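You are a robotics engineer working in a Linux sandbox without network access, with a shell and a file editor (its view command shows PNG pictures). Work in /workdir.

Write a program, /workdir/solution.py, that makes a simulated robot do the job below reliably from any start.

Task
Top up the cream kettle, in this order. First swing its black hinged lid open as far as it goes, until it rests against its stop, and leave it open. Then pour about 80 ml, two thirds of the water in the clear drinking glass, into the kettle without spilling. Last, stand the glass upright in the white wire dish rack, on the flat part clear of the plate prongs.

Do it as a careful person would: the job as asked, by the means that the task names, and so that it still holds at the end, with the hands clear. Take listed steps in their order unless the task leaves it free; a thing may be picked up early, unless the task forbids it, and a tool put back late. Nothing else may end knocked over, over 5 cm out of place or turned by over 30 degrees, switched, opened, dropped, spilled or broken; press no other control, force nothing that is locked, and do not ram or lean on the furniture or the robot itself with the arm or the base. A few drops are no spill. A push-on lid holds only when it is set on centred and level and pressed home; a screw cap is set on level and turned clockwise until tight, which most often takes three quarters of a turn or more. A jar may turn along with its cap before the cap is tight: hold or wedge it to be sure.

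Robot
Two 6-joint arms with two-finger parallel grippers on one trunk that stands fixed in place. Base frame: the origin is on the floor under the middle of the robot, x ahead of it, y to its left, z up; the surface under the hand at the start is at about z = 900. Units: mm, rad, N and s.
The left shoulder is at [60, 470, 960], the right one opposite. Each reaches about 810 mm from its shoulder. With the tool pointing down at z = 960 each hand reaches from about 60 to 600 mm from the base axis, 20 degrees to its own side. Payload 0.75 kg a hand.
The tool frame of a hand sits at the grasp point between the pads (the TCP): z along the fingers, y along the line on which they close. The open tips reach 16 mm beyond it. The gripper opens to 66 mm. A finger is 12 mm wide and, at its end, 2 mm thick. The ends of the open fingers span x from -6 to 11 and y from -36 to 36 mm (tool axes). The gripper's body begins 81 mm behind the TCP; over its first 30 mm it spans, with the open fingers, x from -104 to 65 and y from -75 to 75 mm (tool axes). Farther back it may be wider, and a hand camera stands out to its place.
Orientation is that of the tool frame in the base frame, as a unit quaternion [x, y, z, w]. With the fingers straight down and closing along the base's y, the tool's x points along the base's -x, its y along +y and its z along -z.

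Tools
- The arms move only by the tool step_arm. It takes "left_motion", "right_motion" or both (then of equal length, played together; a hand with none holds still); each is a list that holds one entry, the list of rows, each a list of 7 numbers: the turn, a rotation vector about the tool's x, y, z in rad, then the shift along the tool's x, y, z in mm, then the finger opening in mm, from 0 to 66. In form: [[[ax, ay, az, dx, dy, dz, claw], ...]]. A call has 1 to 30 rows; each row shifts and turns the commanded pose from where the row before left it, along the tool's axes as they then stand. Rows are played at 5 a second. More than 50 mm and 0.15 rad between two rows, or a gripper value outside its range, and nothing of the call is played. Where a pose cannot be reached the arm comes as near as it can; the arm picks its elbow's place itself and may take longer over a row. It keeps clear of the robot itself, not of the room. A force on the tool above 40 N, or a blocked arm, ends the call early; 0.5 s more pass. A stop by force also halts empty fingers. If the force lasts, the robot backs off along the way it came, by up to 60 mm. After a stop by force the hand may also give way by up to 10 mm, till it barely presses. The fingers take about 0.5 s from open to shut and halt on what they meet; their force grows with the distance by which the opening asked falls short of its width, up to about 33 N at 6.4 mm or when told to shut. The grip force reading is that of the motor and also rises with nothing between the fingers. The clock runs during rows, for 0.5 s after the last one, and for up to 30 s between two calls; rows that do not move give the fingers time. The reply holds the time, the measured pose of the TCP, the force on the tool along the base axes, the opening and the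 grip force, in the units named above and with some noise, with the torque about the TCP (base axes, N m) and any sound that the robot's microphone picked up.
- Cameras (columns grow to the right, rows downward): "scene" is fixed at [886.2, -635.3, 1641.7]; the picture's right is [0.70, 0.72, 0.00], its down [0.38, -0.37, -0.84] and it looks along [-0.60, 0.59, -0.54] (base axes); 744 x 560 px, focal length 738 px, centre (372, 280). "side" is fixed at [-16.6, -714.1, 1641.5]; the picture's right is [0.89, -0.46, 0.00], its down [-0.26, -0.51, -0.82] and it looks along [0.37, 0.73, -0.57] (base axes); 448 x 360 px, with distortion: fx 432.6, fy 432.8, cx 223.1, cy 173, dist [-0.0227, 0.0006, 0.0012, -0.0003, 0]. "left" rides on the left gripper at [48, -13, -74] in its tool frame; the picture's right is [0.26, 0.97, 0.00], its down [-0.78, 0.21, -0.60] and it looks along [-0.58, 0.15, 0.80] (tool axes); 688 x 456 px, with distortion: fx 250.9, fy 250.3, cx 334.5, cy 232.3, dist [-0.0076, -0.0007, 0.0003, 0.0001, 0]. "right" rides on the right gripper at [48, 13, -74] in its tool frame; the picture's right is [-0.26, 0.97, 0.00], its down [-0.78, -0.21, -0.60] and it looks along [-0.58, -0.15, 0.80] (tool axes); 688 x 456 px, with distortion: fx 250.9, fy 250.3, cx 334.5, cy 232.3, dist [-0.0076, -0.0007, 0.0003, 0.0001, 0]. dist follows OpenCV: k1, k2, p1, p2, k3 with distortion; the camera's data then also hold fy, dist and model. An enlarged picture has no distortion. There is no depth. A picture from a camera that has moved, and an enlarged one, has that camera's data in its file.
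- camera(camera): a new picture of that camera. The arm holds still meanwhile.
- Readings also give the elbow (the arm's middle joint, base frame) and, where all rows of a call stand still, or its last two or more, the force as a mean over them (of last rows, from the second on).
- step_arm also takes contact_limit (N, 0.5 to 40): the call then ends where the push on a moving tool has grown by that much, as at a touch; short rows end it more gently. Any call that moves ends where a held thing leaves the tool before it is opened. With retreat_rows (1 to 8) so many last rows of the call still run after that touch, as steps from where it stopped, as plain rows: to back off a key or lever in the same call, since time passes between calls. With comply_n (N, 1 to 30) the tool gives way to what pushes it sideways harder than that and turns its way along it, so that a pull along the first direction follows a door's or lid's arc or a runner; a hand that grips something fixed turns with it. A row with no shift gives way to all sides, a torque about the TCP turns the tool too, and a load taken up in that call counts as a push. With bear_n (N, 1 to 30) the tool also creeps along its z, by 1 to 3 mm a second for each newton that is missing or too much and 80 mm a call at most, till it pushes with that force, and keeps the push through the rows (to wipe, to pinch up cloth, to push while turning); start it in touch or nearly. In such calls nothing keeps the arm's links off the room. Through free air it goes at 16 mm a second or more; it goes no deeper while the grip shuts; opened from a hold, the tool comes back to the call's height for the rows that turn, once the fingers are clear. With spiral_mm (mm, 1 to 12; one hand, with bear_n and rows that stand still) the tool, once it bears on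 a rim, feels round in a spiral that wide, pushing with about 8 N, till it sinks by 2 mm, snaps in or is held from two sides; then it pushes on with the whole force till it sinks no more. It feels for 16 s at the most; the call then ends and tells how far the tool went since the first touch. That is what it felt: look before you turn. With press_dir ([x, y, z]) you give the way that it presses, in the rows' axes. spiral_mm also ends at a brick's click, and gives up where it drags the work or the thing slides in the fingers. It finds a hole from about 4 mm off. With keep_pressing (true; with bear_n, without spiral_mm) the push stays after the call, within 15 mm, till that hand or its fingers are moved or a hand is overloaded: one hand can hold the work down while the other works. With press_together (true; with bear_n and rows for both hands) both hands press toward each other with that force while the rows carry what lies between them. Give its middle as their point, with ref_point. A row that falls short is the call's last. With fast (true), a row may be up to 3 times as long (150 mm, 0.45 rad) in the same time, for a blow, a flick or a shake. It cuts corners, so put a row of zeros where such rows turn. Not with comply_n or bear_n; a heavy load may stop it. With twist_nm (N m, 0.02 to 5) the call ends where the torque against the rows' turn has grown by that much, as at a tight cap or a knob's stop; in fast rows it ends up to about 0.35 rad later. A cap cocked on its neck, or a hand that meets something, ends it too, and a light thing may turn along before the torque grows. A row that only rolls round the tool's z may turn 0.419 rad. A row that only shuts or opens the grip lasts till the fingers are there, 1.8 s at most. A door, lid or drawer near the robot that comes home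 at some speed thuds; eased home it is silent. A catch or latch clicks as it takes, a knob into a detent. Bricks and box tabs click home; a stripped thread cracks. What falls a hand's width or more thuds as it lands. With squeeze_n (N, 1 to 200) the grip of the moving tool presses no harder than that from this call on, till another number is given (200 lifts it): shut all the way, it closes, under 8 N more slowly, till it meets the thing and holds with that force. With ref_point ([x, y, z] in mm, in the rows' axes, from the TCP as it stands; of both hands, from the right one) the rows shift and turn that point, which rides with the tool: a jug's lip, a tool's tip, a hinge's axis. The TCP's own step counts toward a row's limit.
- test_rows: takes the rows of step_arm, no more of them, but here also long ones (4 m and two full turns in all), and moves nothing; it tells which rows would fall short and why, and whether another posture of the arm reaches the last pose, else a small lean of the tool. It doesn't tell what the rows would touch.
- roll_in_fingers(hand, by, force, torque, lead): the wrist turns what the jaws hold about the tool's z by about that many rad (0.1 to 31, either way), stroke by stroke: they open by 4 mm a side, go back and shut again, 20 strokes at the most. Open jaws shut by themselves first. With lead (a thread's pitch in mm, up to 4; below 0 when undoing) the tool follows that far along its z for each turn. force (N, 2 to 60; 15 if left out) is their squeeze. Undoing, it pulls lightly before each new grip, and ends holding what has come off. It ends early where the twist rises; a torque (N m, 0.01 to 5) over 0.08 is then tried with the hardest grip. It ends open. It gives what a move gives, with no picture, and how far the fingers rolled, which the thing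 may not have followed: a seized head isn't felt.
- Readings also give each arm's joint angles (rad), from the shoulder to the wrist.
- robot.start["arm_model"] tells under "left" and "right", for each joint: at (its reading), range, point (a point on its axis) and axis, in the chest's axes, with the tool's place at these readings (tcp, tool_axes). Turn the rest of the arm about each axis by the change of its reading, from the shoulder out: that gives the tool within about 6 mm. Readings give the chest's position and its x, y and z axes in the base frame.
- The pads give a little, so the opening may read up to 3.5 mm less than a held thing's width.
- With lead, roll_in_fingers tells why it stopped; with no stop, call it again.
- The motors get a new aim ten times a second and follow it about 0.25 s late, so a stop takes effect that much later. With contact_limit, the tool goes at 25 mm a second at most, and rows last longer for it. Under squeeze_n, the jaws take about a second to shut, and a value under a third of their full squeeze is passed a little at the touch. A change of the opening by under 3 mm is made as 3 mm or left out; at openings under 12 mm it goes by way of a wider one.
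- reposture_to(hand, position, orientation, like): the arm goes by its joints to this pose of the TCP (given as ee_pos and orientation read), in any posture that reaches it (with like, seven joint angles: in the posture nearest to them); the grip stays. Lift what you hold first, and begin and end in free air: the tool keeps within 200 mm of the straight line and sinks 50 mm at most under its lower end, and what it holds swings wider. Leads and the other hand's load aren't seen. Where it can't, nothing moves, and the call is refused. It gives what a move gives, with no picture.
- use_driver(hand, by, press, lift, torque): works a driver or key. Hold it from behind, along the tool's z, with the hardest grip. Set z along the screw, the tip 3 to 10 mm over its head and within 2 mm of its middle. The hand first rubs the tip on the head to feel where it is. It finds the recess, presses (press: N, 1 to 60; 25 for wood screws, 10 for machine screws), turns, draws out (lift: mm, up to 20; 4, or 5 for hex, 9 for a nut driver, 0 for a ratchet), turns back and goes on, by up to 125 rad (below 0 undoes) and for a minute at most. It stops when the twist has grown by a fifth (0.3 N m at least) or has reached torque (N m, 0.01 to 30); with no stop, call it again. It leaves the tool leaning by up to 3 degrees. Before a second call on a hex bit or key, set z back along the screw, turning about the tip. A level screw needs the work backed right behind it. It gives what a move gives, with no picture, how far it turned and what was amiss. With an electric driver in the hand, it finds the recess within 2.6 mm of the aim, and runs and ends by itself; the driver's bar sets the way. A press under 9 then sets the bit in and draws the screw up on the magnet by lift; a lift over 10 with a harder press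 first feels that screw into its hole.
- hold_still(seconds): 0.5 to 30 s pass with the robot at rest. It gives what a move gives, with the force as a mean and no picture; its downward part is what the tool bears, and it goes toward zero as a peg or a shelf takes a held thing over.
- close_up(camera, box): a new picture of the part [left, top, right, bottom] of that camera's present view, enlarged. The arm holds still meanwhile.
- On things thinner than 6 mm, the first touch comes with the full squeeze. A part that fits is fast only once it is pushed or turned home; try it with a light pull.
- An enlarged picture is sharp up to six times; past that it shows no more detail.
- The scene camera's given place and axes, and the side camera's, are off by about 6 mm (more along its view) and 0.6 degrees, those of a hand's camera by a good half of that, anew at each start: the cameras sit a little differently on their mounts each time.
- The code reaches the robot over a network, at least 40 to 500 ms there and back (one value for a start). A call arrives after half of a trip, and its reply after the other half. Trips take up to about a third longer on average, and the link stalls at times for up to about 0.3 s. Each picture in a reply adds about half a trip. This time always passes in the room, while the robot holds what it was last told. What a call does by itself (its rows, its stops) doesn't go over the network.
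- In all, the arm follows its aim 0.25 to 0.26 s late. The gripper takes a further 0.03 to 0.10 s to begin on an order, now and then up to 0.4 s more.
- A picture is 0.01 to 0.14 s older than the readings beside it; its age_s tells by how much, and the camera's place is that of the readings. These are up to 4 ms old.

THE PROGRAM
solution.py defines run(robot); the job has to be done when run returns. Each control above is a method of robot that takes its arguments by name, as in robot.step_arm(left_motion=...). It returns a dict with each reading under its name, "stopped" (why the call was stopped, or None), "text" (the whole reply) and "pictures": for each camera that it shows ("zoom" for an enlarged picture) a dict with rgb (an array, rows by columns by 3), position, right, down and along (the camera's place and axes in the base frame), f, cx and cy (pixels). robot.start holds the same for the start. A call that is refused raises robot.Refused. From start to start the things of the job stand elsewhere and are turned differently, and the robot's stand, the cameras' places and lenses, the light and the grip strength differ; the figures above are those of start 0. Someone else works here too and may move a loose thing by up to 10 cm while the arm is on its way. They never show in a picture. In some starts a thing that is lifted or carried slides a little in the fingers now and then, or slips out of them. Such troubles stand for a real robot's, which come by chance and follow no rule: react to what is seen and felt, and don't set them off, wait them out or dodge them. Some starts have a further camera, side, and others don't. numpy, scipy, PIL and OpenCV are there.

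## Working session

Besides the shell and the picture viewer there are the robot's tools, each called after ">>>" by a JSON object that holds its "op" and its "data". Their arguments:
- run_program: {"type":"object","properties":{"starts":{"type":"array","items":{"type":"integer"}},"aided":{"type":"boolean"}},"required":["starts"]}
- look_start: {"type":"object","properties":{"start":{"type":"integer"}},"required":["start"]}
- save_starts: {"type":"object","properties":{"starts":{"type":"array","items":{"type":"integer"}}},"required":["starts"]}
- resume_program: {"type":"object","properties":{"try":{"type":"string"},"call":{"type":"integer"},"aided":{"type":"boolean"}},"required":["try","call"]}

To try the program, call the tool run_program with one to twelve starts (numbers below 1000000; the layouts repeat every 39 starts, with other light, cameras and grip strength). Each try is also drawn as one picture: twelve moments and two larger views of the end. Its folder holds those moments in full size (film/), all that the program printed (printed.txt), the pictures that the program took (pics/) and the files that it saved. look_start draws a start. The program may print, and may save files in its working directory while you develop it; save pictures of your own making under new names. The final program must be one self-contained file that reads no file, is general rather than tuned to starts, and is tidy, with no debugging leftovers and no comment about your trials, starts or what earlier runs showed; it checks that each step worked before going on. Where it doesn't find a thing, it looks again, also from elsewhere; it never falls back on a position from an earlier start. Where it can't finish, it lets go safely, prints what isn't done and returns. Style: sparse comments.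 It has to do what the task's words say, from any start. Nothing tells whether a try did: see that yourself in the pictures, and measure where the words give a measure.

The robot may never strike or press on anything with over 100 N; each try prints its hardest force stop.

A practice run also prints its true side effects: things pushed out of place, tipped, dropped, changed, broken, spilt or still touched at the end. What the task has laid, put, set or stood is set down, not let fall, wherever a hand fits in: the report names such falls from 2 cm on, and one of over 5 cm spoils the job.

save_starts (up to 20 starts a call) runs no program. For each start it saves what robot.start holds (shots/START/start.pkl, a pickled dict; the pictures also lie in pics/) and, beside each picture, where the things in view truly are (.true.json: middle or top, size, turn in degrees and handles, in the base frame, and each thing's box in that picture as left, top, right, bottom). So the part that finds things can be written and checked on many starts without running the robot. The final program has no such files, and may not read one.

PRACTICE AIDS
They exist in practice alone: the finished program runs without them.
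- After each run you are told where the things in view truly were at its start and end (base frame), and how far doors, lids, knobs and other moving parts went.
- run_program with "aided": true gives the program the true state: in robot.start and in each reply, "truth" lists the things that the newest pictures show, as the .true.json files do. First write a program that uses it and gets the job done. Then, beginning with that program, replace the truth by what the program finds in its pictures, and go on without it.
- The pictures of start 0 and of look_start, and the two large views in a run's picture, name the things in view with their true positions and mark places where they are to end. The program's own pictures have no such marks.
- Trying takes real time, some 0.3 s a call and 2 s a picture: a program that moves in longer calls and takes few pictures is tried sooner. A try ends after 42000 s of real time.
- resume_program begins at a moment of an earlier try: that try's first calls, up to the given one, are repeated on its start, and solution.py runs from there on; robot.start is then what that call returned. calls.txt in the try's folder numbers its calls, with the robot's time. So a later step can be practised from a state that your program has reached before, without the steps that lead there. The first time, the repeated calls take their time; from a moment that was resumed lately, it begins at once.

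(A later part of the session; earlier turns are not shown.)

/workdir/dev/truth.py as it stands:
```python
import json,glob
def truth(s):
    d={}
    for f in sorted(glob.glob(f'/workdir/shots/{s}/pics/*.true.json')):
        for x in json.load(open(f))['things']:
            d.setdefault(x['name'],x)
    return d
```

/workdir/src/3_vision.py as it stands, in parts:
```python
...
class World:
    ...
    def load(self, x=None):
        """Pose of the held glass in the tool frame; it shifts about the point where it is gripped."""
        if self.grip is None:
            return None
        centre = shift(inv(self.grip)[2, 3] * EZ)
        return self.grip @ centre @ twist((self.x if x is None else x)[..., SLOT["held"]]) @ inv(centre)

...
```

```bash
cd /workdir && cat src/5_plan.py src/6_rig.py
```

```text
# ---------------------------------------------------------------- planning

OPEN, KNOB_GAP = 66.0, 50.0
EVERYTHING = ("counter", "kettle", "lid", "glass", "rack")


def all_but(*names):
    return [name for name in EVERYTHING if name not in names]


def clearance(world, side, q, opening, things=EVERYTHING, load=None, swing=None, first=0):
    """Least distance between the arm and the things; with `swing`, the fingertips hold the lid at those angles."""
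    centres, radii = world.balls(side, q, opening, load)
    first = first if swing is None else 6
    centres, radii = centres[..., first:, :], radii[first:]
    gap = centres[..., 2] - COUNTER if "counter" in things else np.inf
    for name, distance in (("kettle", kettle_distance), ("glass", glass_distance), ("rack", rack_distance)):
        if name in things and name in world.known:
            gap = np.minimum(gap, distance(place(inv(world.pose(name)), centres)))
    if "lid" in things and "kettle" in world.known:
        p = place(inv(world.pose("kettle")), centres)
        gap = np.minimum(gap, lid_distance(p, world["lid"][0]) if swing is None else lid_distance(p, swing[:, None], False) + 12)
    return (gap - radii).min(-1)


def ease(q):
    """How far paths of joint angles stay from the joints' ends and from sudden wrist turns, in rad."""
    return np.minimum(joint_room(q).min(-1), 1.2 - abs(np.diff(q, axis=-2)).max((-1, -2), initial=0))


def ranked(q, cost, room, wanted, count=6):
    """Costs and indices of the paths that the arm can follow without touching anything, best first."""
    cost = np.where(ease(q) > 0, cost + 40 * np.clip(0.25 - ease(q), 0, None), np.inf)
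    order, found = np.argsort(cost)[:np.isfinite(cost).sum()], []
    for k in range(0, len(order), 50):
        batch = order[k:k + 50]
        if len(found) >= count and cost[batch[0]] > found[count - 1][0]:
            break
        gap = room(batch)
        total = cost[batch] + 40 * np.clip(1 - gap / wanted, 0, None) ** 2
        found = sorted(found + list(zip(total[gap > 0], batch[gap > 0])))
    return found[:count]


def between(a, b, n):
    """Poses on the straight way from a to b."""
    t = np.linspace(0, 1, n)[:, None]
    T = a @ twist(t * untwist(inv(a) @ b) * [1, 1, 1, 0, 0, 0])
    T[:, :3, 3] = a[:3, 3] + t * (b[:3, 3] - a[:3, 3])
    return T


def chain(corners, n, join=np.linspace):
    return np.concatenate([join(a, b, n) for a, b in zip(corners, corners[1:])])


def plan_route(world, side, start, goal, opening, load=None):
    """Joint path between two postures: by the joints with an empty hand, upright and straight with the glass."""
    if load is None:
        back = -np.eye(6)[1]
        q = np.array([chain([start, start + a * back, goal + b * back, goal], 10)
                      for a, b in grid([0, 0.15, 0.3, 0.5, 0.8], [0, 0.15, 0.3, 0.5, 0.8])])
    else:
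        a, b = world.tool(side, start), world.tool(side, goal)
        inward = [unit((SHOULDER[side] - T[:3, 3]) * [1, 1, 0]) for T in (a, b)]
        paths = []
        for rise, pull_a, pull_b, turn in grid([0, 40, 90], [0, 70], [0, 70, 140], [0, 0.5, 1]):
            top = max(a[2, 3], b[2, 3]) + rise
            c, d = (shift((top - T[2, 3]) * EZ + pull * way) @ T for T, pull, way in zip((a, b), (pull_a, pull_b), inward))
            mid = between(c, d, 3)[1]
            mid[:3, :3] = between(c, d, 3)[int(2 * turn), :3, :3]
            paths.append(chain([a, c, mid, d, b], 10, between))
        q = world.joints(side, np.array(paths))
    # The ends may lie close to something; in between the path has to keep its distance.
    ends = clearance(world, side, np.array([start, goal]), opening, load=load)
    tips = forward(side, q)[..., :3, 3]
    allowed = np.minimum(*[gap + 0.2 * norm(tips - tips[:, [k]]) for gap, k in zip(ends - 3, (0, -1))])

    def room(i):
        return (clearance(world, side, q[i], opening, load=load) + np.clip(30 - allowed[i], 0, None)).min(-1) - 15

    cost = abs(np.diff(q, axis=1)).sum(1) @ [2, 2, 2, 0.5, 0.5, 0.5]
    best = ranked(q, cost, room, 20)
    return q[best[0][1]] if best else None


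def knob_path(world, grip, share, angles):
    """Tool poses on the knob; the tool turns by a `share` of the lid's angle and the knob pivots by the rest."""
    knob = place(lid_pose(angles), KNOB[None])[..., 0, :]
    return world.pose("kettle") @ shift(knob) @ spin(1, share * np.asarray(angles)) @ grip


def plan_lid(world, side):
    """Costs, grips on the knob and shares of the turn with which this arm can swing the lid open."""
    options = grid(rad(np.arange(0, 360, 10)), rad(np.arange(15, 76, 10)), [0.3, 0.65, 1])
    grips = aim([0, 0, 0], options[:, 0], options[:, 1]) @ shift(-6 * EZ)
    angles = np.linspace(world["lid"][0], LID_OPEN + rad(4), 8)
    swing = knob_path(world, grips[:, None], options[:, 2:], angles)
    q = world.joints(side, np.concatenate([swing[:, :1] @ shift(-90 * EZ), swing, swing[:, -1:] @ shift(-50 * EZ)], 1))
    cost = 4 * (1 - options[:, 2]) + 3 * abs(options[:, 1] - rad(40)) + 0.5 * abs(np.diff(q, axis=1)).sum((1, 2))
    angles = np.r_[angles[0], angles, angles[-1]]
    best = ranked(q, cost, lambda i: clearance(world, side, q[i], KNOB_GAP, swing=angles).min(-1), 22, 60)
    return [(cost, grips[i], options[i, 2]) for cost, i in best]


def plan_press(world, side):
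    """Costs and tool poses, in the kettle's frame, that lay the shut fingers on the rim beside the spout."""
    options = grid([1, -1], rad(np.arange(-120, 11, 10)), rad(np.arange(15, 46, 7.5)))
    rests = aim(SPOUT_RIM * vec(1, options[:, 0], 1), options[:, 0] * options[:, 1], options[:, 2]) @ shift([-11, 0, -3])
    q = world.joints(side, shift(np.array([[70], [35], [0]]) * EZ) @ (world.pose("kettle") @ rests)[:, None])
    tips = place(rests, np.array([[0, 0, 16.0], [8, 0, 16]]))
    cost = (8 * abs(options[:, 2] - rad(22)) + 3 * abs(options[:, 1] + rad(70)) + abs(q[:, 0, 3])
            + np.clip(tips[..., 0].max(1) + 8 - LID_CUT, 0, None))
    best = ranked(q, cost, lambda i: clearance(world, side, q[i], 0, first=12).min(-1), 10, 30)
    return [(cost, rests[i]) for cost, i in best]


def arms_apart(world, side, q, opening, other_q, other_opening):
    a, a_radii = world.balls(side, q, opening)
    b, b_radii = world.balls(OTHER[side], other_q, other_opening)
    return (norm(a[..., None, :] - b[..., None, :, :]) - a_radii[:, None] - b_radii).min((-1, -2))


def plan_opening(world):
    """The arm for the knob, its grip and share of the turn, and the other hand's rest on the rim."""
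    best = np.inf, None
    for side in SHOULDER:
        swings, rests = plan_lid(world, side), plan_press(world, OTHER[side])
        for (cost, grip, share), (extra, rest) in sorted(itertools.product(swings, rests), key=lambda p: p[0][0] + p[1][0])[:400]:
            if cost + extra > best[0]:
                break
            path = knob_path(world, grip, share, np.linspace(0, LID_OPEN, 4))
            q = world.joints(side, np.concatenate([path[:1] @ shift(-60 * EZ), path]))
            pressing = world.joints(OTHER[side], shift(np.array([[[0]], [[40]]]) * EZ) @ world.pose("kettle") @ rest)
            gap = arms_apart(world, side, q, KNOB_GAP, pressing, 0).min()
            cost += extra + 40 * np.clip(1 - gap / 12, 0, None) ** 2
            if gap > 0 and cost < best[0]:
                best = cost, (side, grip, share, rest)
    return best


def glass_grip(pitch, height):
    """Tool pose on the glass, in the frame of the glass."""
    return aim(np.asarray(height)[..., None] * EZ, 0, pitch) @ shift(3 * EZ)


def plan_stand(world, side, spot, grip):
    """Costs and poses of the upright glass at a spot, turned so that this hand can take it there or leave it."""
    stands = shift(spot) @ spin(2, bearing(spot - SHOULDER[side]) + rad(np.arange(-75, 76, 5)))
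    tools = (stands @ grip)[:, None]
    lift = shift(np.linspace(0, 120, 7)[:, None] * EZ) @ tools
    q = world.joints(side, np.concatenate([tools @ shift(np.linspace(-100, -20, 5)[:, None] * EZ), lift], 1))

    def room(i):
        return np.minimum(clearance(world, side, q[i, :6], OPEN, all_but("glass")).min(-1),
                          clearance(world, side, q[i, 5:], OPEN, all_but("glass", "counter"), inv(grip)).min(-1))

    cost = 2 * abs(np.diff(q, axis=1)).sum((1, 2)) + 2 * abs(q[:, 5, 3])
    return [(cost, stands[i]) for cost, i in ranked(q, cost, room, 25)]


def pour_path(world, pour, tilts, onset):
    """Poses of the glass as it tilts over the kettle's rim; water runs from the tilt `onset` on.

    `pour` holds the hand's heading, the direction of the pour and some extra height.
    """
    heading, direction, extra = (np.asarray(v)[..., None] for v in np.moveaxis(pour, -1, 0))
    running = np.clip(tilts, onset - rad(3), rad(72))
    drop = (17 + 38 * np.cos(running)) / np.sin(running)
    back = np.maximum(22, 60 - (drop * np.sin(tilts) - 17) / np.maximum(np.cos(tilts), 0.1)) + 20 * np.clip(1 - tilts / running, 0, 1)
    lip = world.pose("kettle")[:3, 3] + (KETTLE_TOP + drop + extra)[..., None] * EZ - back[..., None] * compass(direction)
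    return shift(lip) @ spin(2, direction) @ spin(1, tilts) @ shift([-RIM_R, 0, -GLASS_H]) @ spin(2, heading - direction)


def plan_pour(world, side, load, onset, last):
    """Costs and parameters of the pours that this arm can make up to the `last` tilt."""
    options = grid(rad(np.arange(-70, 71, 10)), rad(np.r_[-135:-40:15, 45:140:15]), [0, 8, 18, 30, 45])
    heading = bearing(world.pose("kettle")[:3, 3] - SHOULDER[side]) + options[:, 0]
    pours = vec(heading, heading + options[:, 1], options[:, 2])
    q = world.joints(side, pour_path(world, pours, np.linspace(0, last, 9), onset) @ inv(load))
    cost = 0.3 * options[:, 2] + 4 * abs(np.cos(options[:, 1])) + 0.5 * abs(np.diff(q, axis=1)).sum((1, 2)) + abs(q[:, 0, 3])
    best = ranked(q, cost, lambda i: clearance(world, side, q[i], 58, all_but("glass"), load).min(-1) - 4, 14)
    return [(cost, pours[i]) for cost, i in best[:8]]


def rack_path(world, berth, heights):
    """Poses of the glass above a place in the rack, leaning back while it is high.

    `berth` holds x and y in the rack's frame, the hand's heading and the lean.
    """
    x, y, heading, lean = (np.asarray(v)[..., None] for v in np.moveaxis(berth, -1, 0))
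    foot = shift(vec(x - 0.3 * np.clip(heights - 70, 0, None), y, RACK_FLOOR + heights))
    return world.pose("rack") @ foot @ spin(2, heading) @ spin(1, -lean * np.clip((heights - 40) / 90, 0, 1))


def plan_berth(world, load):
    """Costs and places between two wires of the rack's flat part where the left hand can leave the glass."""
    bays = [(a + b) / 2 for a, b in zip(RACK_WIRES, RACK_WIRES[1:]) if b - a < 35]
    berths = grid([-80, -70, -60], bays, rad(np.arange(-60, 61, 10)), rad([0, 15]))
    tools = rack_path(world, berths, np.linspace(130, 0, 6)) @ inv(load)
    q = world.joints("left", np.concatenate([tools, tools[:, -1:] @ shift(np.array([[-25], [-50]]) * EZ)], 1))
    cost = (0.1 * abs(berths[:, 0] + 75) + 0.01 * abs(berths[:, 1]) + 8 * berths[:, 3]
            + 0.5 * abs(np.diff(q, axis=1)).sum((1, 2)) + abs(q[:, 0, 3]))

    def room(i):
        return np.minimum(clearance(world, "left", q[i], OPEN, all_but("glass")).min(-1),
                          clearance(world, "left", q[i, :4], OPEN, all_but("glass"), load).min(-1) + 6) - 3

    return [(cost, berths[i]) for cost, i in ranked(q, cost, room, 18)[:8]]


# ---------------------------------------------------------------- driving the robot

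FREE, CARRY, SLOW = 30.0, 20.0, 7.0  # paces in mm a row
SLACK = rad([0.3, 0.8, 0.5, 0.35, 0.15, 0.25])


class Arm:
    """Readings and command of one arm. Its joints sag and stick, so the command leads them by a learned amount."""

    def __init__(self, side, reply):
        self.side, self.claw = side, OPEN
        self.read(reply)
        self.command, self.in_step = self.pose, False
        self.mount = inv(self.pose) @ camera_pose(reply["pictures"][side])
        self.home = self.q
        self.sag, self.slack = np.zeros(6), SLACK

    def read(self, reply):
        self.position, self.orientation = reply[self.side + "_ee_pos"], reply[self.side + "_orientation"]
        self.angles, self.opening = reply[self.side + "_joint angles"], reply[self.side + "_gripper_width"]
        self.pose = shift(self.position)
        self.pose[:3, :3] = Rotation.from_quat(self.orientation).as_matrix()
        self.q = inverse(self.side, self.pose)

    def learn(self, aim, push):
        lag = np.clip(aim - self.q, -0.05, 0.05)
        self.sag = self.sag + lag * (1 - 0.35 * abs(push))
        self.slack = np.clip(self.slack + 0.35 * lag * push, 0.2 * SLACK, 3 * SLACK)


class Rig:
    """The robot together with what is known of its surroundings."""

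    def __init__(self, robot):
        self.robot, self.world = robot, World()
        self.arms = {side: Arm(side, robot.start) for side in SHOULDER}

    def read(self, reply):
        for arm in self.arms.values():
            arm.read(reply)
        return reply

    def tool(self, side):
        return self.world.tool(side, self.arms[side].q)

    def load(self, side):
        return self.world.load() if self.world.hand == side else None

    def play(self, side, commands):
        arm, rows = self.arms[side], []
        for command in commands:
            step = untwist(inv(arm.command) @ command)
            way = between(arm.command, command, 2 + int(max(norm(step[:3]) / 0.14, norm(step[3:]) / 45)))
            rows += [[*map(float, row), arm.claw] for row in untwist(inv(way[:-1]) @ way[1:])]
            arm.command = command
        for k in range(0, len(rows), 30):
            reply = self.read(self.robot.step_arm(**{side + "_motion": [rows[k:k + 30]]}))
            if reply["stopped"]:
                arm.command, arm.in_step = arm.pose, False
                raise Trouble(f"the {side} arm was stopped ({reply['stopped']})")

    def go(self, side, path, pace, learn=True):
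        """Follow joint angles, starting and ending softly."""
        arm = self.arms[side]
        path = np.vstack([arm.q, path])
        poses = forward(side, path)
        steps = untwist(inv(poses[:-1]) @ poses[1:])
        length = np.r_[0, np.cumsum(np.maximum(norm(steps[:, 3:]), 260 * norm(steps[:, :3])) + 1e-6)]
        parts = int(np.ceil(1.5 * length[-1] / pace / 26))
        t = np.linspace(0, 1, 2 + int(1.5 * length[-1] / pace / parts))[1:]
        last, push = path[0], np.zeros(6)
        for k in range(parts):
            commands = []
            for q in vec(*[np.interp((k + t * t * (3 - 2 * t)) / parts * length[-1], length, c) for c in path.T]):
                last, push = q, np.clip(push + (q - last) / rad(0.15), -1, 1)
                commands.append(q + arm.sag + arm.slack * push)
            self.play(side, forward(side, np.array(commands + commands[-1:] * 2 * (k == parts - 1))))
        if self.miss(side, last) > 35:
            arm.command, arm.in_step = arm.pose, False
            raise Trouble(f"the {side} arm did not get where it was sent")
        if learn:
            arm.learn(last, push)

    def miss(self, side, q):
        error = untwist(inv(self.arms[side].pose) @ forward(side, q))
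        return max(norm(error[3:]), 150 * norm(error[:3]))

    def glide(self, side, poses, pace, learn=True):
        """Move the tool straight from one true pose to the next."""
        self.go(side, self.world.joints(side, chain([self.tool(side), *poses], 5, between)[1:]), pace, learn)

    def settle(self, side, pose, within=1.2):
        q = self.world.joints(side, pose)
        for _ in range(5):
            if self.miss(side, q) > within:
                self.go(side, q, SLOW)

    def travel(self, side, goal):
        """Go to a posture through free air."""
        arm = self.arms[side]
        if not arm.in_step:
            self.read(self.robot.reposture_to(hand=side, position=arm.position, orientation=arm.orientation, like=arm.angles))
            arm.in_step = True
        route = plan_route(self.world, side, arm.q, goal, arm.opening, self.load(side))
        if route is None:
            raise Trouble(f"no free way for the {side} arm")
        self.go(side, route, FREE if self.world.hand != side else CARRY)

    def grip(self, side, claw):
        """Set the fingers while the arm rests without pushing; returns their opening."""
        arm = self.arms[side]
        arm.claw = claw
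        self.play(side, [forward(side, arm.q + arm.sag)] * 5)
        return arm.opening

    def view(self, camera, picture):
        joints = {side: arm.q for side, arm in self.arms.items()}
        if camera in self.arms:
            joints[camera] = inverse(camera, camera_pose(picture) @ inv(self.arms[camera].mount))
        return View(camera, picture, joints, {side: arm.opening for side, arm in self.arms.items()})

    def shoot(self, camera, point=None, radius=None):
        """A new view, enlarged round a point if one is given."""
        if point is None:
            return self.view(camera, self.robot.camera(camera=camera)["pictures"][camera])
        whole = dict(self.robot.start["pictures"][camera])
        size = np.array(whole["rgb"].shape[1::-1])
        if camera in self.arms:
            eye = self.tool(camera) @ self.arms[camera].mount @ twist(self.world[camera + " lens"])
        else:
            eye = camera_pose(whole) @ twist(self.world[camera])
        p = place(inv(eye), np.array([point]))[0]
        half = size * np.clip(whole["f"] * radius / max(p[2], 1) / size[1], 1 / 12, 1 / 2)
        middle = np.clip([whole["cx"], whole["cy"]] + whole["f"] * p[:2] / max(p[2], 1), half, size - half)
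        box = [int(round(v)) for v in (*(middle - half), *(middle + half))]
        return self.view(camera, self.robot.close_up(camera=camera, box=box)["pictures"]["zoom"])
```

```bash
cd /workdir && cat dev/S.py dev/x1.py dev/x2.py dev/p.py dev/lag.py
```

```text
import glob,pickle,json,time,sys
sys.path.insert(0,'/workdir/dev')
for _f in sorted(glob.glob('/workdir/src/*.py')): exec(compile(open(_f).read(),_f,'exec'))
from truth import truth
from mont import mont
np.set_printoptions(precision=2,suppress=True,linewidth=170)
def ee(r,s):
    T=shift(r[s+'_ee_pos']); T[:3,:3]=Rotation.from_quat(r[s+'_orientation']).as_matrix(); return T
def myq(side,r): return inverse(side,ee(r,side))
def sview(st,cam,pic=None): return View(cam,pic or st['pictures'][cam],{s:myq(s,st) for s in SHOULDER},{s:st[s+'_gripper_width'] for s in SHOULDER})
def start(s): return pickle.load(open(f'/workdir/shots/{s}/start.pkl','rb'))
def loadpic(f):
    p=json.load(open(f+'.json')); p['rgb']=cv2.imread(f+'.png')[:,:,::-1].copy(); return p
def overlay(w,v,names,k=1,gamma=.75):
    im=cv2.resize((255*(v.rgb/255)**gamma).astype(np.uint8),None,fx=k,fy=k,interpolation=cv2.INTER_CUBIC)
    for n in names:
        m=w.visible_marks(v,n); T=w.relative(v,[n],w.x)[0]
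        for u in (v.pixels(place(T,m[:,:3]))+.5)*k-.5:
            if abs(u).max()<5000: cv2.circle(im,(int(round(u[0])),int(round(u[1]))),1,(255,0,0) if n!='lid' else (0,255,0),-1)
    return im
def trueworld(s):
    t=truth(s); a=rad(t['kettle']['yaw']); c=np.array(t['kettle lid']['centre'][:2])-3*np.array([np.cos(a),np.sin(a)])
    r=t['rack']['top'] if 'rack' in t else [595,t['mug']['centre'][1]+635,0]
    return dict(kettle=np.r_[c,a],glass=np.array(t['drinking glass']['centre'][:2]),rack=np.array([r[0]+83,r[1],0]))
def tworld(s):
    w=World()
    for k,v in trueworld(s).items(): w.reset(k,v)
    return w
import pickle,time
np.set_printoptions(precision=1,suppress=True,linewidth=170)
LOG=[];VIEWS=[];T0=time.process_time()
_read=Rig.read
def _r(self,reply):
    _read(self,reply); self.reply=reply
    LOG.append(({k:v for k,v in reply.items() if k not in('pictures','text')},{s:(a.command,a.sag,a.slack) for s,a in self.arms.items()})); return reply
Rig.read=_r
class Spy:
    def __init__(s,robot): s.r=robot; s.start=robot.start; s.Refused=robot.Refused; s.truth={t['name']:t for t in robot.start.get('truth',[])}; s.n=0
    def __getattr__(s,k):
        def f(**kw):
            r=getattr(s.r,k)(**kw); s.truth.update({t['name']:t for t in r.get('truth') or []}); s.last=r
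            if k in('camera','close_up'): s.n+=1
            return r
        return f
def look(rig,cam,names,point=None,radius=None,tag='',take=True):
    v=rig.shoot(cam,point,radius); w=rig.world
    VIEWS.append((rig.robot.n,tag,cam,v.joints,v.openings,w.__dict__.copy(),dict(rig.robot.truth)))
    if cam in SHOULDER: w.loosen(cam,SPREADS[cam]*0.06)
    w2,sh=w.fitted(v,names)
    print('look',rig.robot.n,tag,cam,*[f'{k} {x:.2f}' for k,x in sh.items()],file=open('looks.txt','a'))
    if take and sh and max(sh.values())>.3: rig.world=w2
def status(rig,side,tag):
    t=rig.robot.truth; r=rig.reply
    print(tag,'t',r['time_s'],'w',r[side+'_gripper_width'],'F',r[side+'_wrist_force'],'lid',t['kettle lid']['now'],t['kettle lid']['centre'],'glass',t['drinking glass']['centre'],t['drinking glass']['tilt'])
def init(rig):
    t=rig.robot.truth; w=rig.world
    a=rad(t['kettle']['yaw']); c=np.array(t['kettle lid']['centre'][:2])-3*np.array([np.cos(a),np.sin(a)])
    r=t['rack']['top'] if 'rack' in t else [595,t['mug']['centre'][1]+635,0]
    w.reset('kettle',np.r_[c,a],[2,2,.03]); w.reset('glass',t['drinking glass']['centre'][:2],[2,2]); w.reset('rack',[r[0]+83,r[1],0],[2,2,.005])
    for cam in ('scene','left','right'):
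        v=rig.view(cam,rig.robot.start['pictures'][cam])
        rig.world,sh=rig.world.fitted(v,['rack','kettle','lid'] if cam=='scene' else ['fingers'])
def survey(rig,side):
    s=1 if side=='left' else -1
    for p,h,pi,ro in (((300,300,1290),-25,62,25),((260,230,1290),-55,60,-25)) if s>0 else (((280,300,1290),-40,55,25),((240,230,1290),-65,62,-25)):
        rig.travel(side,rig.world.joints(side,aim(np.array(p)*[1,s,1],s*rad(h),rad(pi),s*rad(ro))))
        look(rig,side,['rack','kettle','lid','glass','fingers'],tag='survey')
    print(side,np.degrees(rig.world[side][:6]),rig.world[side][6:],rig.world[side+' lens'][3:])
def lid(rig):
    cost,side,grip=min([(c,s,g) for s in SHOULDER for c,g in plan_lid(rig.world,s)],key=lambda p:p[0]); print('lid',side,round(cost,1))
    survey(rig,side); arm=rig.arms[side]; arm.claw=KNOB_GAP
    at=lambda a,back=0: knob_path(rig.world,grip,a)@shift(-back*EZ)
    rig.travel(side,rig.world.joints(side,at(0,90)))
    look(rig,side,['rack','kettle','lid','fingers'],tag='knob90')
    rig.glide(side,[at(0,35)],SLOW); rig.settle(side,at(0,35))
    look(rig,side,['rack','kettle','lid','fingers'],tag='knob35')
    rig.glide(side,[at(0)],SLOW); print('miss',rig.miss(side,rig.world.joints(side,at(0)))); rig.settle(side,at(0),2)
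    rig.grip(side,0); look(rig,side,[],tag='knob'); K=rig.world.pose('kettle')[:3,3]
    look(rig,'scene',[],K+220*EZ,120,tag='knob'); status(rig,side,'gripped')
    for a0,a1 in ((0,20),(20,50),(50,75),(75,82),(82,87)):
        rig.glide(side,list(at(rad(np.linspace(a0,a1,5)[1:]))),SLOW*1.5,learn=False)
        look(rig,'scene',[],K+220*EZ,120,tag=f'lid{a1}'); status(rig,side,f'lid{a1} miss {rig.miss(side,rig.world.joints(side,at(rad(a1)))):.1f}')
    rig.grip(side,KNOB_GAP); rig.world.reset('lid',LID_OPEN,[.05]); rig.glide(side,[rig.tool(side)@shift(-60*EZ)],CARRY)
    look(rig,side,[],tag='lidopen')
    arm.claw=OPEN; rig.travel(side,arm.home); rig.world.loosen('kettle',[3,3,.03])
    look(rig,'scene',['kettle','lid'],K+150*EZ,170,tag='open'); status(rig,side,'home'); print(np.degrees(rig.world['lid']))
    return side
def take(rig,side,pitch,h):
    g=glass_grip(rad(pitch),h); stand=plan_stand(rig.world,side,rig.world.pose('glass')[:3,3],g)[0][1]; head=bearing(stand[:3,0])
    at=lambda back=0: rig.world.pose('glass')@spin(2,head)@g@shift(-back*EZ)
    rig.travel(side,rig.world.joints(side,at(110))); look(rig,side,['rack','kettle','glass','fingers'],tag='glass110')
    rig.glide(side,[at(50)],SLOW*2); rig.settle(side,at(50)); look(rig,side,['glass','fingers'],tag='glass50')
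    rig.glide(side,[at()],SLOW); print('miss',rig.miss(side,rig.world.joints(side,at()))); rig.settle(side,at(),2); look(rig,side,[],tag='around')
    rig.grip(side,0); w=rig.world; w.hand=side; w.grip=inv(g); w.reset('held'); w.known.discard('glass')
    look(rig,side,[],tag='shut'); status(rig,side,'shut'); print('tool',rig.tool(side)[:3,3])
    rig.glide(side,[shift(40*EZ)@rig.tool(side)],SLOW); look(rig,side,[],tag='lifted'); status(rig,side,'lifted')
    return w.pose('glass')@spin(2,head)
def put(rig,side,stand):
    at=lambda up: shift(up*EZ)@stand@inv(rig.world.load())
    rig.travel(side,rig.world.joints(side,at(40))); rig.glide(side,[at(12)],SLOW); rig.settle(side,at(12))
    rig.glide(side,[at(-5)],SLOW/2,False); print('down',(rig.tool(side)@rig.world.load())[:3,3]); release(rig,side,stand)
def release(rig,side,stand):
    rig.grip(side,OPEN); w=rig.world; w.hand=w.grip=None; w.reset('glass',stand[:2,3],[2,2]); w.floor=stand[2,3]
    rig.glide(side,[rig.tool(side)@shift(-(100 if w.floor<910 else 50)*EZ)],SLOW*2); look(rig,side,['glass','fingers'],tag='left'); status(rig,side,'released')
def pour(rig,side,tilts):
    load=rig.world.load(); onset=rad(55); p=plan_pour(rig.world,side,load,onset,rad(84))[0]; print('pour',p[0],np.degrees(p[1][:2]),p[1][2]); p=p[1]
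    at=lambda t: pour_path(rig.world,p,rad(np.atleast_1d(t)),onset)@inv(load)
    rig.travel(side,rig.world.joints(side,at(0)[0])); last=0; K=rig.world.pose('kettle')[:3,3]
    for t in tilts:
        rig.glide(side,list(at(np.linspace(last,t,6)[1:])),CARRY if t<50 else 5); last=t
        G=rig.tool(side)@load
        look(rig,'scene',[],K+250*EZ,130,tag=f'tilt{t}'); status(rig,side,f'tilt{t} {np.degrees(np.arccos(G[2,2])):.1f} {place(G,np.array([56*EZ]))[0]}')
        if t<50 or t==tilts[-1]: look(rig,side,[],tag=f'tilt{t}')
    rig.glide(side,list(at(np.linspace(last,0,9)[1:])),CARRY); look(rig,'scene',[],K+200*EZ,130,tag='back')
def rack(rig):
    load=rig.world.load(); c,b=plan_berth(rig.world,load)[0]; print('berth',c,b)
    at=lambda h: rack_path(rig.world,b,np.atleast_1d(h)*1.)@inv(load)
    rig.travel('left',rig.world.joints('left',at(130)[0])); look(rig,'left',['rack'],tag='over')
    rig.glide('left',list(at([100,70,40,15])),SLOW*1.5); rig.settle('left',at(15)[0]); look(rig,'left',['rack'],tag='low'); rig.settle('left',at(15)[0])
    rig.glide('left',list(at(-6)),SLOW/2,False); print('down',(rig.tool('left')@load)[:3,3]); release(rig,'left',rack_path(rig.world,b,np.zeros(1))[0])
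    rig.travel('left',rig.arms['left'].home); look(rig,'scene',['glass','rack'],rig.world.pose('glass')[:3,3]+56*EZ,100,tag='end'); status(rig,'left','end')
def run(robot):
    rig=Rig(Spy(robot))
    try:
        init(rig); look(rig,'scene',['glass'],rig.world.pose('glass')[:3,3]+56*EZ,70,tag='level')
        if lid(rig)!='left': survey(rig,'left')
        st=take(rig,'left',20,58); pour(rig,'left',[0,45,58,64,70,76]); put(rig,'left',st)
        rig.travel('left',rig.arms['left'].home); look(rig,'scene',['glass'],rig.world.pose('glass')[:3,3]+56*EZ,70,tag='level')
        take(rig,'left',50,90); rack(rig)
    finally:
        pickle.dump((LOG,VIEWS),open('log.pkl','wb')); print('cpu',time.process_time()-T0)
def brief(rig,tag,side,base):
    t=rig.robot.truth; r=rig.reply; o=OTHER[side]
    f=lambda s:(rig.arms[s].pose[:3,3]-base[s][:3,3],np.array(r[s+'_wrist_force']))
    print(tag,'lid',t['kettle lid']['now'],t['kettle lid']['centre'],'tilt',t['kettle']['tilt'],'knob',*f(side),r[side+'_gripper_width'],'press',*f(o))
def lid2(rig):
    for s in SHOULDER: survey(rig,s); rig.travel(s,rig.arms[s].home)
    side,grip,share,rest=plan_opening(rig.world)[1]; o=OTHER[side]; arm=rig.arms[side]; arm.claw=KNOB_GAP; rig.arms[o].claw=0
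    pr=lambda up: shift(up*EZ)@rig.world.pose('kettle')@rest
    at=lambda a,back=0: knob_path(rig.world,grip,share,a)@shift(-back*EZ)
    rig.travel(o,rig.world.joints(o,pr(60))); look(rig,o,['rack','kettle','lid'],tag='press60')
    rig.glide(o,[pr(12)],SLOW); rig.settle(o,pr(12))
    rig.travel(side,rig.world.joints(side,at(0,90))); look(rig,side,['rack','kettle','lid','fingers'],tag='knob90')
    rig.glide(side,[at(0,35)],SLOW); rig.settle(side,at(0,35)); look(rig,side,['rack','kettle','lid','fingers'],tag='knob35')
    rig.glide(side,[at(0)],SLOW); rig.settle(side,at(0),2); rig.grip(side,0)
    rig.glide(o,[pr(-3)],SLOW/2,False); print('press z',(inv(pr(0))@rig.tool(o))[:3,3],rig.tool(o)[2,3]-pr(0)[2,3])
    K=rig.world.pose('kettle')[:3,3]; look(rig,'scene',[],K+200*EZ,120,tag='hold'); look(rig,o,[],tag='hold'); look(rig,'scene',[],K+150*EZ,200,tag='hold')
    base={s:a.pose for s,a in rig.arms.items()}; c0={s:a.command for s,a in rig.arms.items()}; brief(rig,'0',side,base)
    up=rig.world.pose('kettle')[:3,:3]@unit([.15,0,1])
    for d in (10,20,30):
        rig.play(o,[shift(-d*EZ)@c0[o]]*3); brief(rig,f'P{d}',side,base)
    for d in range(8,90,8):
        if d>30: rig.play(o,[shift(-d*EZ)@c0[o]]*2)
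        rig.play(side,[shift(d*up)@c0[side]]*3); brief(rig,f'F{d}',side,base)
        if rig.robot.truth['kettle lid']['now']>4 or rig.robot.truth['kettle']['tilt']>6: break
    look(rig,'scene',[],K+200*EZ,120,tag='pop'); a=rig.robot.truth['kettle lid']['now']
    if a<4: return
    rig.play(side,[forward(side,arm.q+arm.sag)]*3); rig.play(o,[c0[o]]*3); rig.glide(o,[pr(15)],SLOW); brief(rig,'free',side,base)
    for a1 in np.linspace(a,87,8)[1:]:
        rig.glide(side,[at(rad(a1))],SLOW,learn=False); brief(rig,f'A{a1:.0f}',side,base)
    look(rig,'scene',[],K+200*EZ,120,tag='top')
    rig.grip(side,KNOB_GAP); rig.world.reset('lid',LID_OPEN,[.05]); rig.glide(side,[rig.tool(side)@shift(-60*EZ)],CARRY); look(rig,side,[],tag='lidopen')
    for s in SHOULDER: rig.arms[s].claw=OPEN; rig.travel(s,rig.arms[s].home)
    look(rig,'scene',['kettle','lid'],K+150*EZ,170,tag='open'); brief(rig,'end',side,base); print(np.degrees(rig.world['lid']))
def run(robot):
    rig=Rig(Spy(robot))
    try: init(rig); lid2(rig)
    finally: pickle.dump((LOG,VIEWS),open('log.pkl','wb'))
# usage: p.py run cols width n n n...   (n = picture number in order, from 1)
import sys,glob; from mont import mont
fs=[f for f in sorted(glob.glob(f'/workdir/runs/{sys.argv[1]}/pics/*.png')) if '/000_' not in f]
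mont([fs[int(n)-1] for n in sys.argv[4:]],'/workdir/dev/v.png',int(sys.argv[2]),int(sys.argv[3]))
from S import *
import matplotlib; matplotlib.use('Agg'); import matplotlib.pyplot as plt
def levers(side,q):
    e,w,T=links(side,q); u=compass(q[0]); c=T[:3,3]-110*T[:3,2]; S=SHOULDER[side]
    l2=((e-S)@u*1.5+(w-S)@u*1.3+(c-S)@u*1.2)/1000*9.8; l3=((w-e)@u*.9+(c-e)@u*1.2)/1000*9.8
    return [0,l2,l3,0,0,0]
runs=sys.argv[1:]; fig,ax=plt.subplots(len(runs),6,figsize=(20,3.2*len(runs)),squeeze=False)
for n,run in enumerate(runs):
    LOG,V=pickle.load(open(f'runs/{run}/log.pkl','rb'))
    for side,mk in (('left','o'),('right','x')):
        R=[(myq(side,r),inverse(side,a[side][0]),r[side+'_gripper_width'],r['time_s']) for r,a in LOG]
        for i in range(2,len(R)):
            q,c,w,t=R[i]; d=q-R[i-1][0]; L=levers(side,q)
            if w<45 and w>5 or w<5 and links(side,q)[2][2,3]<1110: continue
            for j in range(6):
                if abs(d[j])>rad(.6): ax[n,j].plot(L[j] if j in(1,2) else t,np.degrees(c[j]-q[j]),mk,color='r' if d[j]>0 else 'b',ms=7 if 50<w<60 else 4)
    for j in range(6): ax[n,j].grid()
plt.tight_layout(); plt.savefig('dev/v.png',dpi=80)
```

```bash
cd /workdir && cat dev/truth.py dev/mont.py && ls runs && ls runs/007_start0 && cat runs/007_start0/printed.txt | cut -c1-220 && cat runs/007_start21/printed.txt | cut -c1-220; python -c "
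import json;print(json.dumps(json.load(open('shots/0/pics/000_scene.true.json')))[:2500])"
```

```text
import json,glob
def truth(s):
    d={}
    for f in sorted(glob.glob(f'/workdir/shots/{s}/pics/*.true.json')):
        for x in json.load(open(f))['things']:
            d.setdefault(x['name'],x)
    return d
import sys
from PIL import Image
def mont(files,out,cols=3,w=None):
    ims=[Image.open(f).convert('RGB') if isinstance(f,str) else Image.fromarray(f) for f in files]
    if w: ims=[i.resize((w,int(i.height*w/i.width)),Image.LANCZOS) for i in ims]
    W=max(i.width for i in ims);H=max(i.height for i in ims)
    rows=(len(ims)+cols-1)//cols
    m=Image.new('RGB',(W*min(cols,len(ims)),H*rows))
    for k,i in enumerate(ims): m.paste(i,((k%cols)*W,(k//cols)*H))
    m.save(out)
if __name__=='__main__':
    mont(sys.argv[4:],sys.argv[1],int(sys.argv[2]),int(sys.argv[3]) or None)
003_start0
004_start12
004_start14
004_start3
004_start7
005_start7
006_start0
007_start0
007_start21
007_start7
calls.txt
film
film.png
log.pkl
looks.txt
pics
printed.txt
solution.py
left [0.1 0.1 0.1 0.6 2.3 2.5] [6.6 1.5 0.5] [-0.8 -2.2  3.2]
right [ 0.3 -0.   0.   1.5 -0.6 -2.2] [-1.3 -2.2 -1.2] [3.4 2.8 2. ]
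press z [-0.8 -0.5  0.8] 0.4751853707123246
0 lid -0.0 [340.0, -34.0, 1099.0] tilt 0 knob [0. 0. 0.] [4.4 2.6 5.4] 22.7 press [0. 0. 0.] [-1.7 -3.1  4.8]
P10 lid -0.0 [341.0, -34.0, 1099.0] tilt 0 knob [ 0.3 -0.2 -0.1] [3.4 2.5 4.4] 22.7 press [ 0.1  0.5 -3.8] [-1.5 -5.9 12.5]
P20 lid -0.0 [341.0, -35.0, 1099.0] tilt 0 knob [ 0.7 -0.5 -0.1] [3.7 2.4 4.5] 22.7 press [ 0.3  0.6 -4.2] [-2.3 -8.6 18.4]
P30 lid -0.0 [341.0, -35.0, 1099.0] tilt 0 knob [ 1.  -0.6 -0.2] [3.3 1.5 3.9] 22.7 press [ 0.3  0.5 -4.4] [-3.2 -6.6 23.8]
F8 lid 0.1 [341.0, -36.0, 1099.0] tilt 0 knob [ 0.7 -2.3  0.2] [ -9.7  -9.6 -14.7] 22.7 press [ 0.2 -0.7 -4.4] [-0.5 -9.3 22.8]
F16 lid 0.1 [341.0, -36.0, 1099.0] tilt 0 knob [ 0.8 -2.6  0.4] [-12.3 -12.6 -21.6] 22.7 press [ 0.1 -0.9 -4.4] [-0.5 -7.9 21.6]
F24 lid 4.3 [341.0, -37.0, 1103.0] tilt 0 knob [ 1.9 -4.3  5.7] [ -8.2 -10.  -14.3] 22.7 press [ 0.5 -0.8 -4.5] [-0.3 -5.9 21.6]
free lid 4.1 [340.0, -35.0, 1103.0] tilt 0 knob [ 0.1 -2.9  5.4] [3.8 5.6 5.1] 22.7 press [-0.9 -0.8 10.1] [ 0.  -2.3 -8.4]
A16 lid 9.4 [340.0, -37.0, 1108.0] tilt 0 knob [-1.4 -6.9 10.2] [14.8 13.2  6.6] 22.7 press [-0.4 -0.3 12. ] [ 0.8 -5.2 -4.8]
A28 lid 18.0 [340.0, -42.0, 1117.0] tilt 0 knob [ -1.9 -15.6  18.8] [13.4 13.6  4.3] 22.7 press [-0.6 -0.2 13.4] [ 1.3 -4.7 -3.9]
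A40 lid 27.6 [342.0, -48.0, 1126.0] tilt 0 knob [ -1.3 -26.8  27.9] [ 8.7 11.2  0.5] 22.7 press [-0.5  0.1 14. ] [ 2.3 -5.3 -3.1]
A52 lid 38.1 [343.0, -58.0, 1135.0] tilt 0 knob [ -0.8 -41.2  36. ] [10.4 10.5 -0.1] 22.7 press [-0.4  0.1 14.9] [ 1.7 -5.6 -3.7]
A63 lid 48.0 [344.0, -69.0, 1142.0] tilt 0 knob [  0.  -56.2  41.9] [11.3 12.5  2. ] 22.7 press [-0.6  0.4 15.7] [ 1.3 -7.2 -1.8]
A75 lid 59.2 [345.0, -79.0, 1149.0] tilt 0 knob [  0.3 -71.2  46.5] [10.2 10.4  1.7] 22.7 press [-0.4  0.7 16.3] [ 1.7 -6.1 -1.5]
A87 lid 71.2 [346.0, -91.0, 1154.0] tilt 0 knob [  0.1 -87.6  48. ] [0.9 3.  6.9] 22.7 press [-0.4  0.9 16.8] [ 2.  -6.1 -1.7]
end lid 2.9 [345.0, -52.0, 1102.0] tilt 0 knob [ -39.9 -448.    32.5] [ 1.5  1.4 -8.8] 65.6 press [-12.5 456.8  57.8] [3.4 0.  1.2]
[81.4]
left [ 0.4 -0.2  0.  -1.5 -0.5 -0.3] [-0.9  1.  -1.8] [ 1.2 -0.  -4.6]
right [ 0.6  0.   0.  -2.1 -1.4 -2.1] [-1.6  1.2 -2.2] [-1.3 -2.2 -1.7]
press z [1.8 0.4 0.8] -1.931054042209098
0 lid -0.0 [338.0, -11.0, 1099.0] tilt 0 knob [0. 0. 0.] [ 2.5  2.3 -0.3] 22.6 press [0. 0. 0.] [ 2.4 -2.6  6.9]
P10 lid -0.0 [338.0, -11.0, 1099.0] tilt 0 knob [ 0.2 -0.4  0.2] [2.4 2.5 0.8] 22.6 press [ 0.  -0.3 -0.3] [ 4.2 -3.9 13. ]
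P20 lid -0.0 [338.0, -11.0, 1099.0] tilt 0 knob [ 0.3 -0.5  0.1] [2.6 2.3 0.6] 22.6 press [-0.1 -0.5 -0.4] [ 5.3 -2.7 17.6]
P30 lid -0.0 [338.0, -11.0, 1099.0] tilt 0 knob [ 0.3 -0.5  0.1] [ 2.6  3.2 -0.2] 22.6 press [-0.3 -0.5 -0.3] [ 5.3 -6.4 24.7]
F8 lid 0.2 [338.0, -11.0, 1099.0] tilt 0 knob [ 0.1 -0.9  0.5] [-17.8 -10.5 -18.2] 22.6 press [-0.4 -0.5 -0.3] [ 5.8 -8.4 22. ]
F16 lid 1.1 [338.0, -11.0, 1100.0] tilt 0 knob [ 0.5 -0.6  1.4] [-20.6 -15.4 -23.1] 22.6 press [-0.3 -0.4 -0.3] [ 4.6 -5.7 23.7]
F24 lid 14.1 [339.0, -12.0, 1113.0] tilt 0 knob [ 7.  -1.9 19.6] [-10.8  -8.9 -13.2] 22.1 press [-0.4 -0.4 -0.3] [ 3.6 -5.8 22.5]
free lid 15.1 [339.0, -12.0, 1114.0] tilt 0 knob [ 7.3 -2.2 20.7] [-3.6 -0.8 -4.8] 22.1 press [ 1.5 -1.1 12.5] [-1.4  2.9 -7.4]
A25 lid 34.1 [340.0, -12.0, 1131.0] tilt 0 knob [20.5 -4.6 40.1] [-10.7  -9.   -2. ] 22.4 press [ 0.2 -1.5 14.8] [ 0.4 -2.2 -3.5]
A35 lid 44.7 [345.0, -12.0, 1140.0] tilt 0 knob [31.8 -6.3 47.5] [-6.4 -5.6  1.3] 22.4 press [ 0.  -1.4 15.3] [ 1.5 -3.8 -1.6]
A45 lid 55.9 [352.0, -12.0, 1147.0] tilt 0 knob [45.9 -7.6 52.6] [-17.7 -13.7  -5.8] 22.4 press [-0.2 -1.3 15.8] [ 1.2 -3.2 -1.4]
A56 lid 66.9 [360.0, -12.0, 1152.0] tilt 0 knob [59.9 -8.5 54.7] [-18.8 -13.2  -7.4] 22.4 press [-0.3 -1.3 16.3] [ 2.  -2.6 -1. ]
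A66 lid 77.6 [369.0, -11.0, 1155.0] tilt 0 knob [73.5 -9.  53.7] [-13.9  -7.7  -4.2] 22.4 press [-0.3 -1.3 17.1] [ 1.4 -2.5 -1.2]
A77 lid 82.0 [379.0, -14.0, 1156.0] tilt 0 knob [86.  -8.9 52.1] [-13.7  -7.2  -3.5] 22.4 press [-0.4 -1.3 17.5] [ 2.  -2.5 -0.6]
A87 lid 82.0 [394.0, -20.0, 1157.0] tilt 4 knob [101.7 -10.4  50.2] [9.7 6.  5.2] 22.6 press [-0.6 -1.3 17.6] [ 1.7 -3.5 -0.6]
end lid 2.9 [331.0, -41.0, 1102.0] tilt 0 knob [ -28.7 -449.4   31.4] [10.3  0.9  6.4] 65.5 press [ 20.3 462.   55.1] [ 3.5  0.7 -3.2]
[82.]
{"time_s": 0.0, "things": [{"name": "kettle lid", "centre": [340.0, -34.0, 1099.0], "handles": [[338.0, -18.0, 1122.0]], "moves": "turns", "axis": [0.99, 0.1, 0.0], "pivot": [345.0, -92.0, 1099.0], "now": -0.0, "shut_open": [0.0, 82.0], "box": [355, 265, 444, 318]}, {"name": "drinking glass", "centre": [456.0, 257.0, 956.0], "size": [59.0, 58.0, 112.0], "yaw": 162.0, "tilt": 0, "foot_top_z": [900.0, 1012.0], "box": [556, 285, 603, 363]}, {"name": "kettle", "centre": [342.0, -62.0, 998.0], "size": [219.0, 156.0, 196.0], "yaw": -84.0, "tilt": 0, "foot_top_z": [900.0, 1096.0], "handles": [[352.0, -155.0, 1013.0]], "box": [329, 266, 450, 440]}, {"name": "rack", "top": [595.0, 210.0, 928.0], "size": [380.0, 134.0], "yaw": -90.0}, {"name": "sponge", "centre": [450.0, 505.0, 916.0], "corners": [[498.0, 530.0, 903.0], [409.0, 539.0, 903.0], [402.0, 480.0, 903.0], [491.0, 471.0, 929.0]], "top_z": 932.0, "box": [614, 262, 680, 309]}, {"name": "mug", "centre": [565.0, -425.0, 947.0], "size": [116.0, 78.0, 95.0], "yaw": -130.0, "tilt": 0, "foot_top_z": [900.0, 995.0], "handles": [[531.0, -466.0, 955.0]]}, {"name": "steel scourer", "centre": [563.0, 506.0, 915.0], "corners": [[593.0, 502.0, 914.0], [571.0, 534.0, 914.0], [535.0, 510.0, 917.0], [559.0, 476.0, 919.0]],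 "top_z": 931.0, "box": [684, 294, 731, 328]}, {"name": "dishwasher tablet", "centre": [567.0, -532.0, 911.0], "size": [26.0, 36.0, 15.0], "yaw": -86.0, "tilt": 0, "foot_top_z": [904.0, 919.0]}, {"name": "dishwasher tablet", "centre": [570.0, -570.0, 911.0], "size": [26.0, 36.0, 15.0], "yaw": -83.0, "tilt": 0, "foot_top_z": [904.0, 919.0]}, {"name": "tablet dish", "centre": [570.0, -570.0, 917.0], "size": [130.0, 90.0, 35.0], "yaw": -86.0, "tilt": 0, "foot_top_z": [900.0, 935.0]}, {"name": "dishwasher tablet", "centre": [573.0, -608.0, 911.0], "size": [26.0, 36.0, 15.0], "yaw": -80.0, "tilt": 0, "foot_top_z": [904.0, 919.0]}, {"name": "washing-up liquid", "centre": [665.0, 505.0, 1012.0], "size": [78.0, 50.0, 225.0], "yaw": -15.0, "tilt": 0, "foot_top_z": [900.0, 1125.0]}, {"name": "top kitchen unit drawer", "centre": [484.0, -353.0, 772.0], "handles": [[245.0, -353.0, 789.0]], "moves": "slides", "axis": [-1.0, 0.0, 0.0], "now": 0.0, "shut_open": [0.0, 460.0]}, {"name": "kettle switch", "centre": [249.0, -96.0, 922.0], "handles": [[245.0, -99.0, 926.0]], "moves": "turns", "axis": [0.58, -0.81, 0.0], "pivot": [280.0, -73.0, 922.0], "now": -0.0, "shut_open": [0.0, 14.0], "box": [309, 375, 329, 390]}, {"name":
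```

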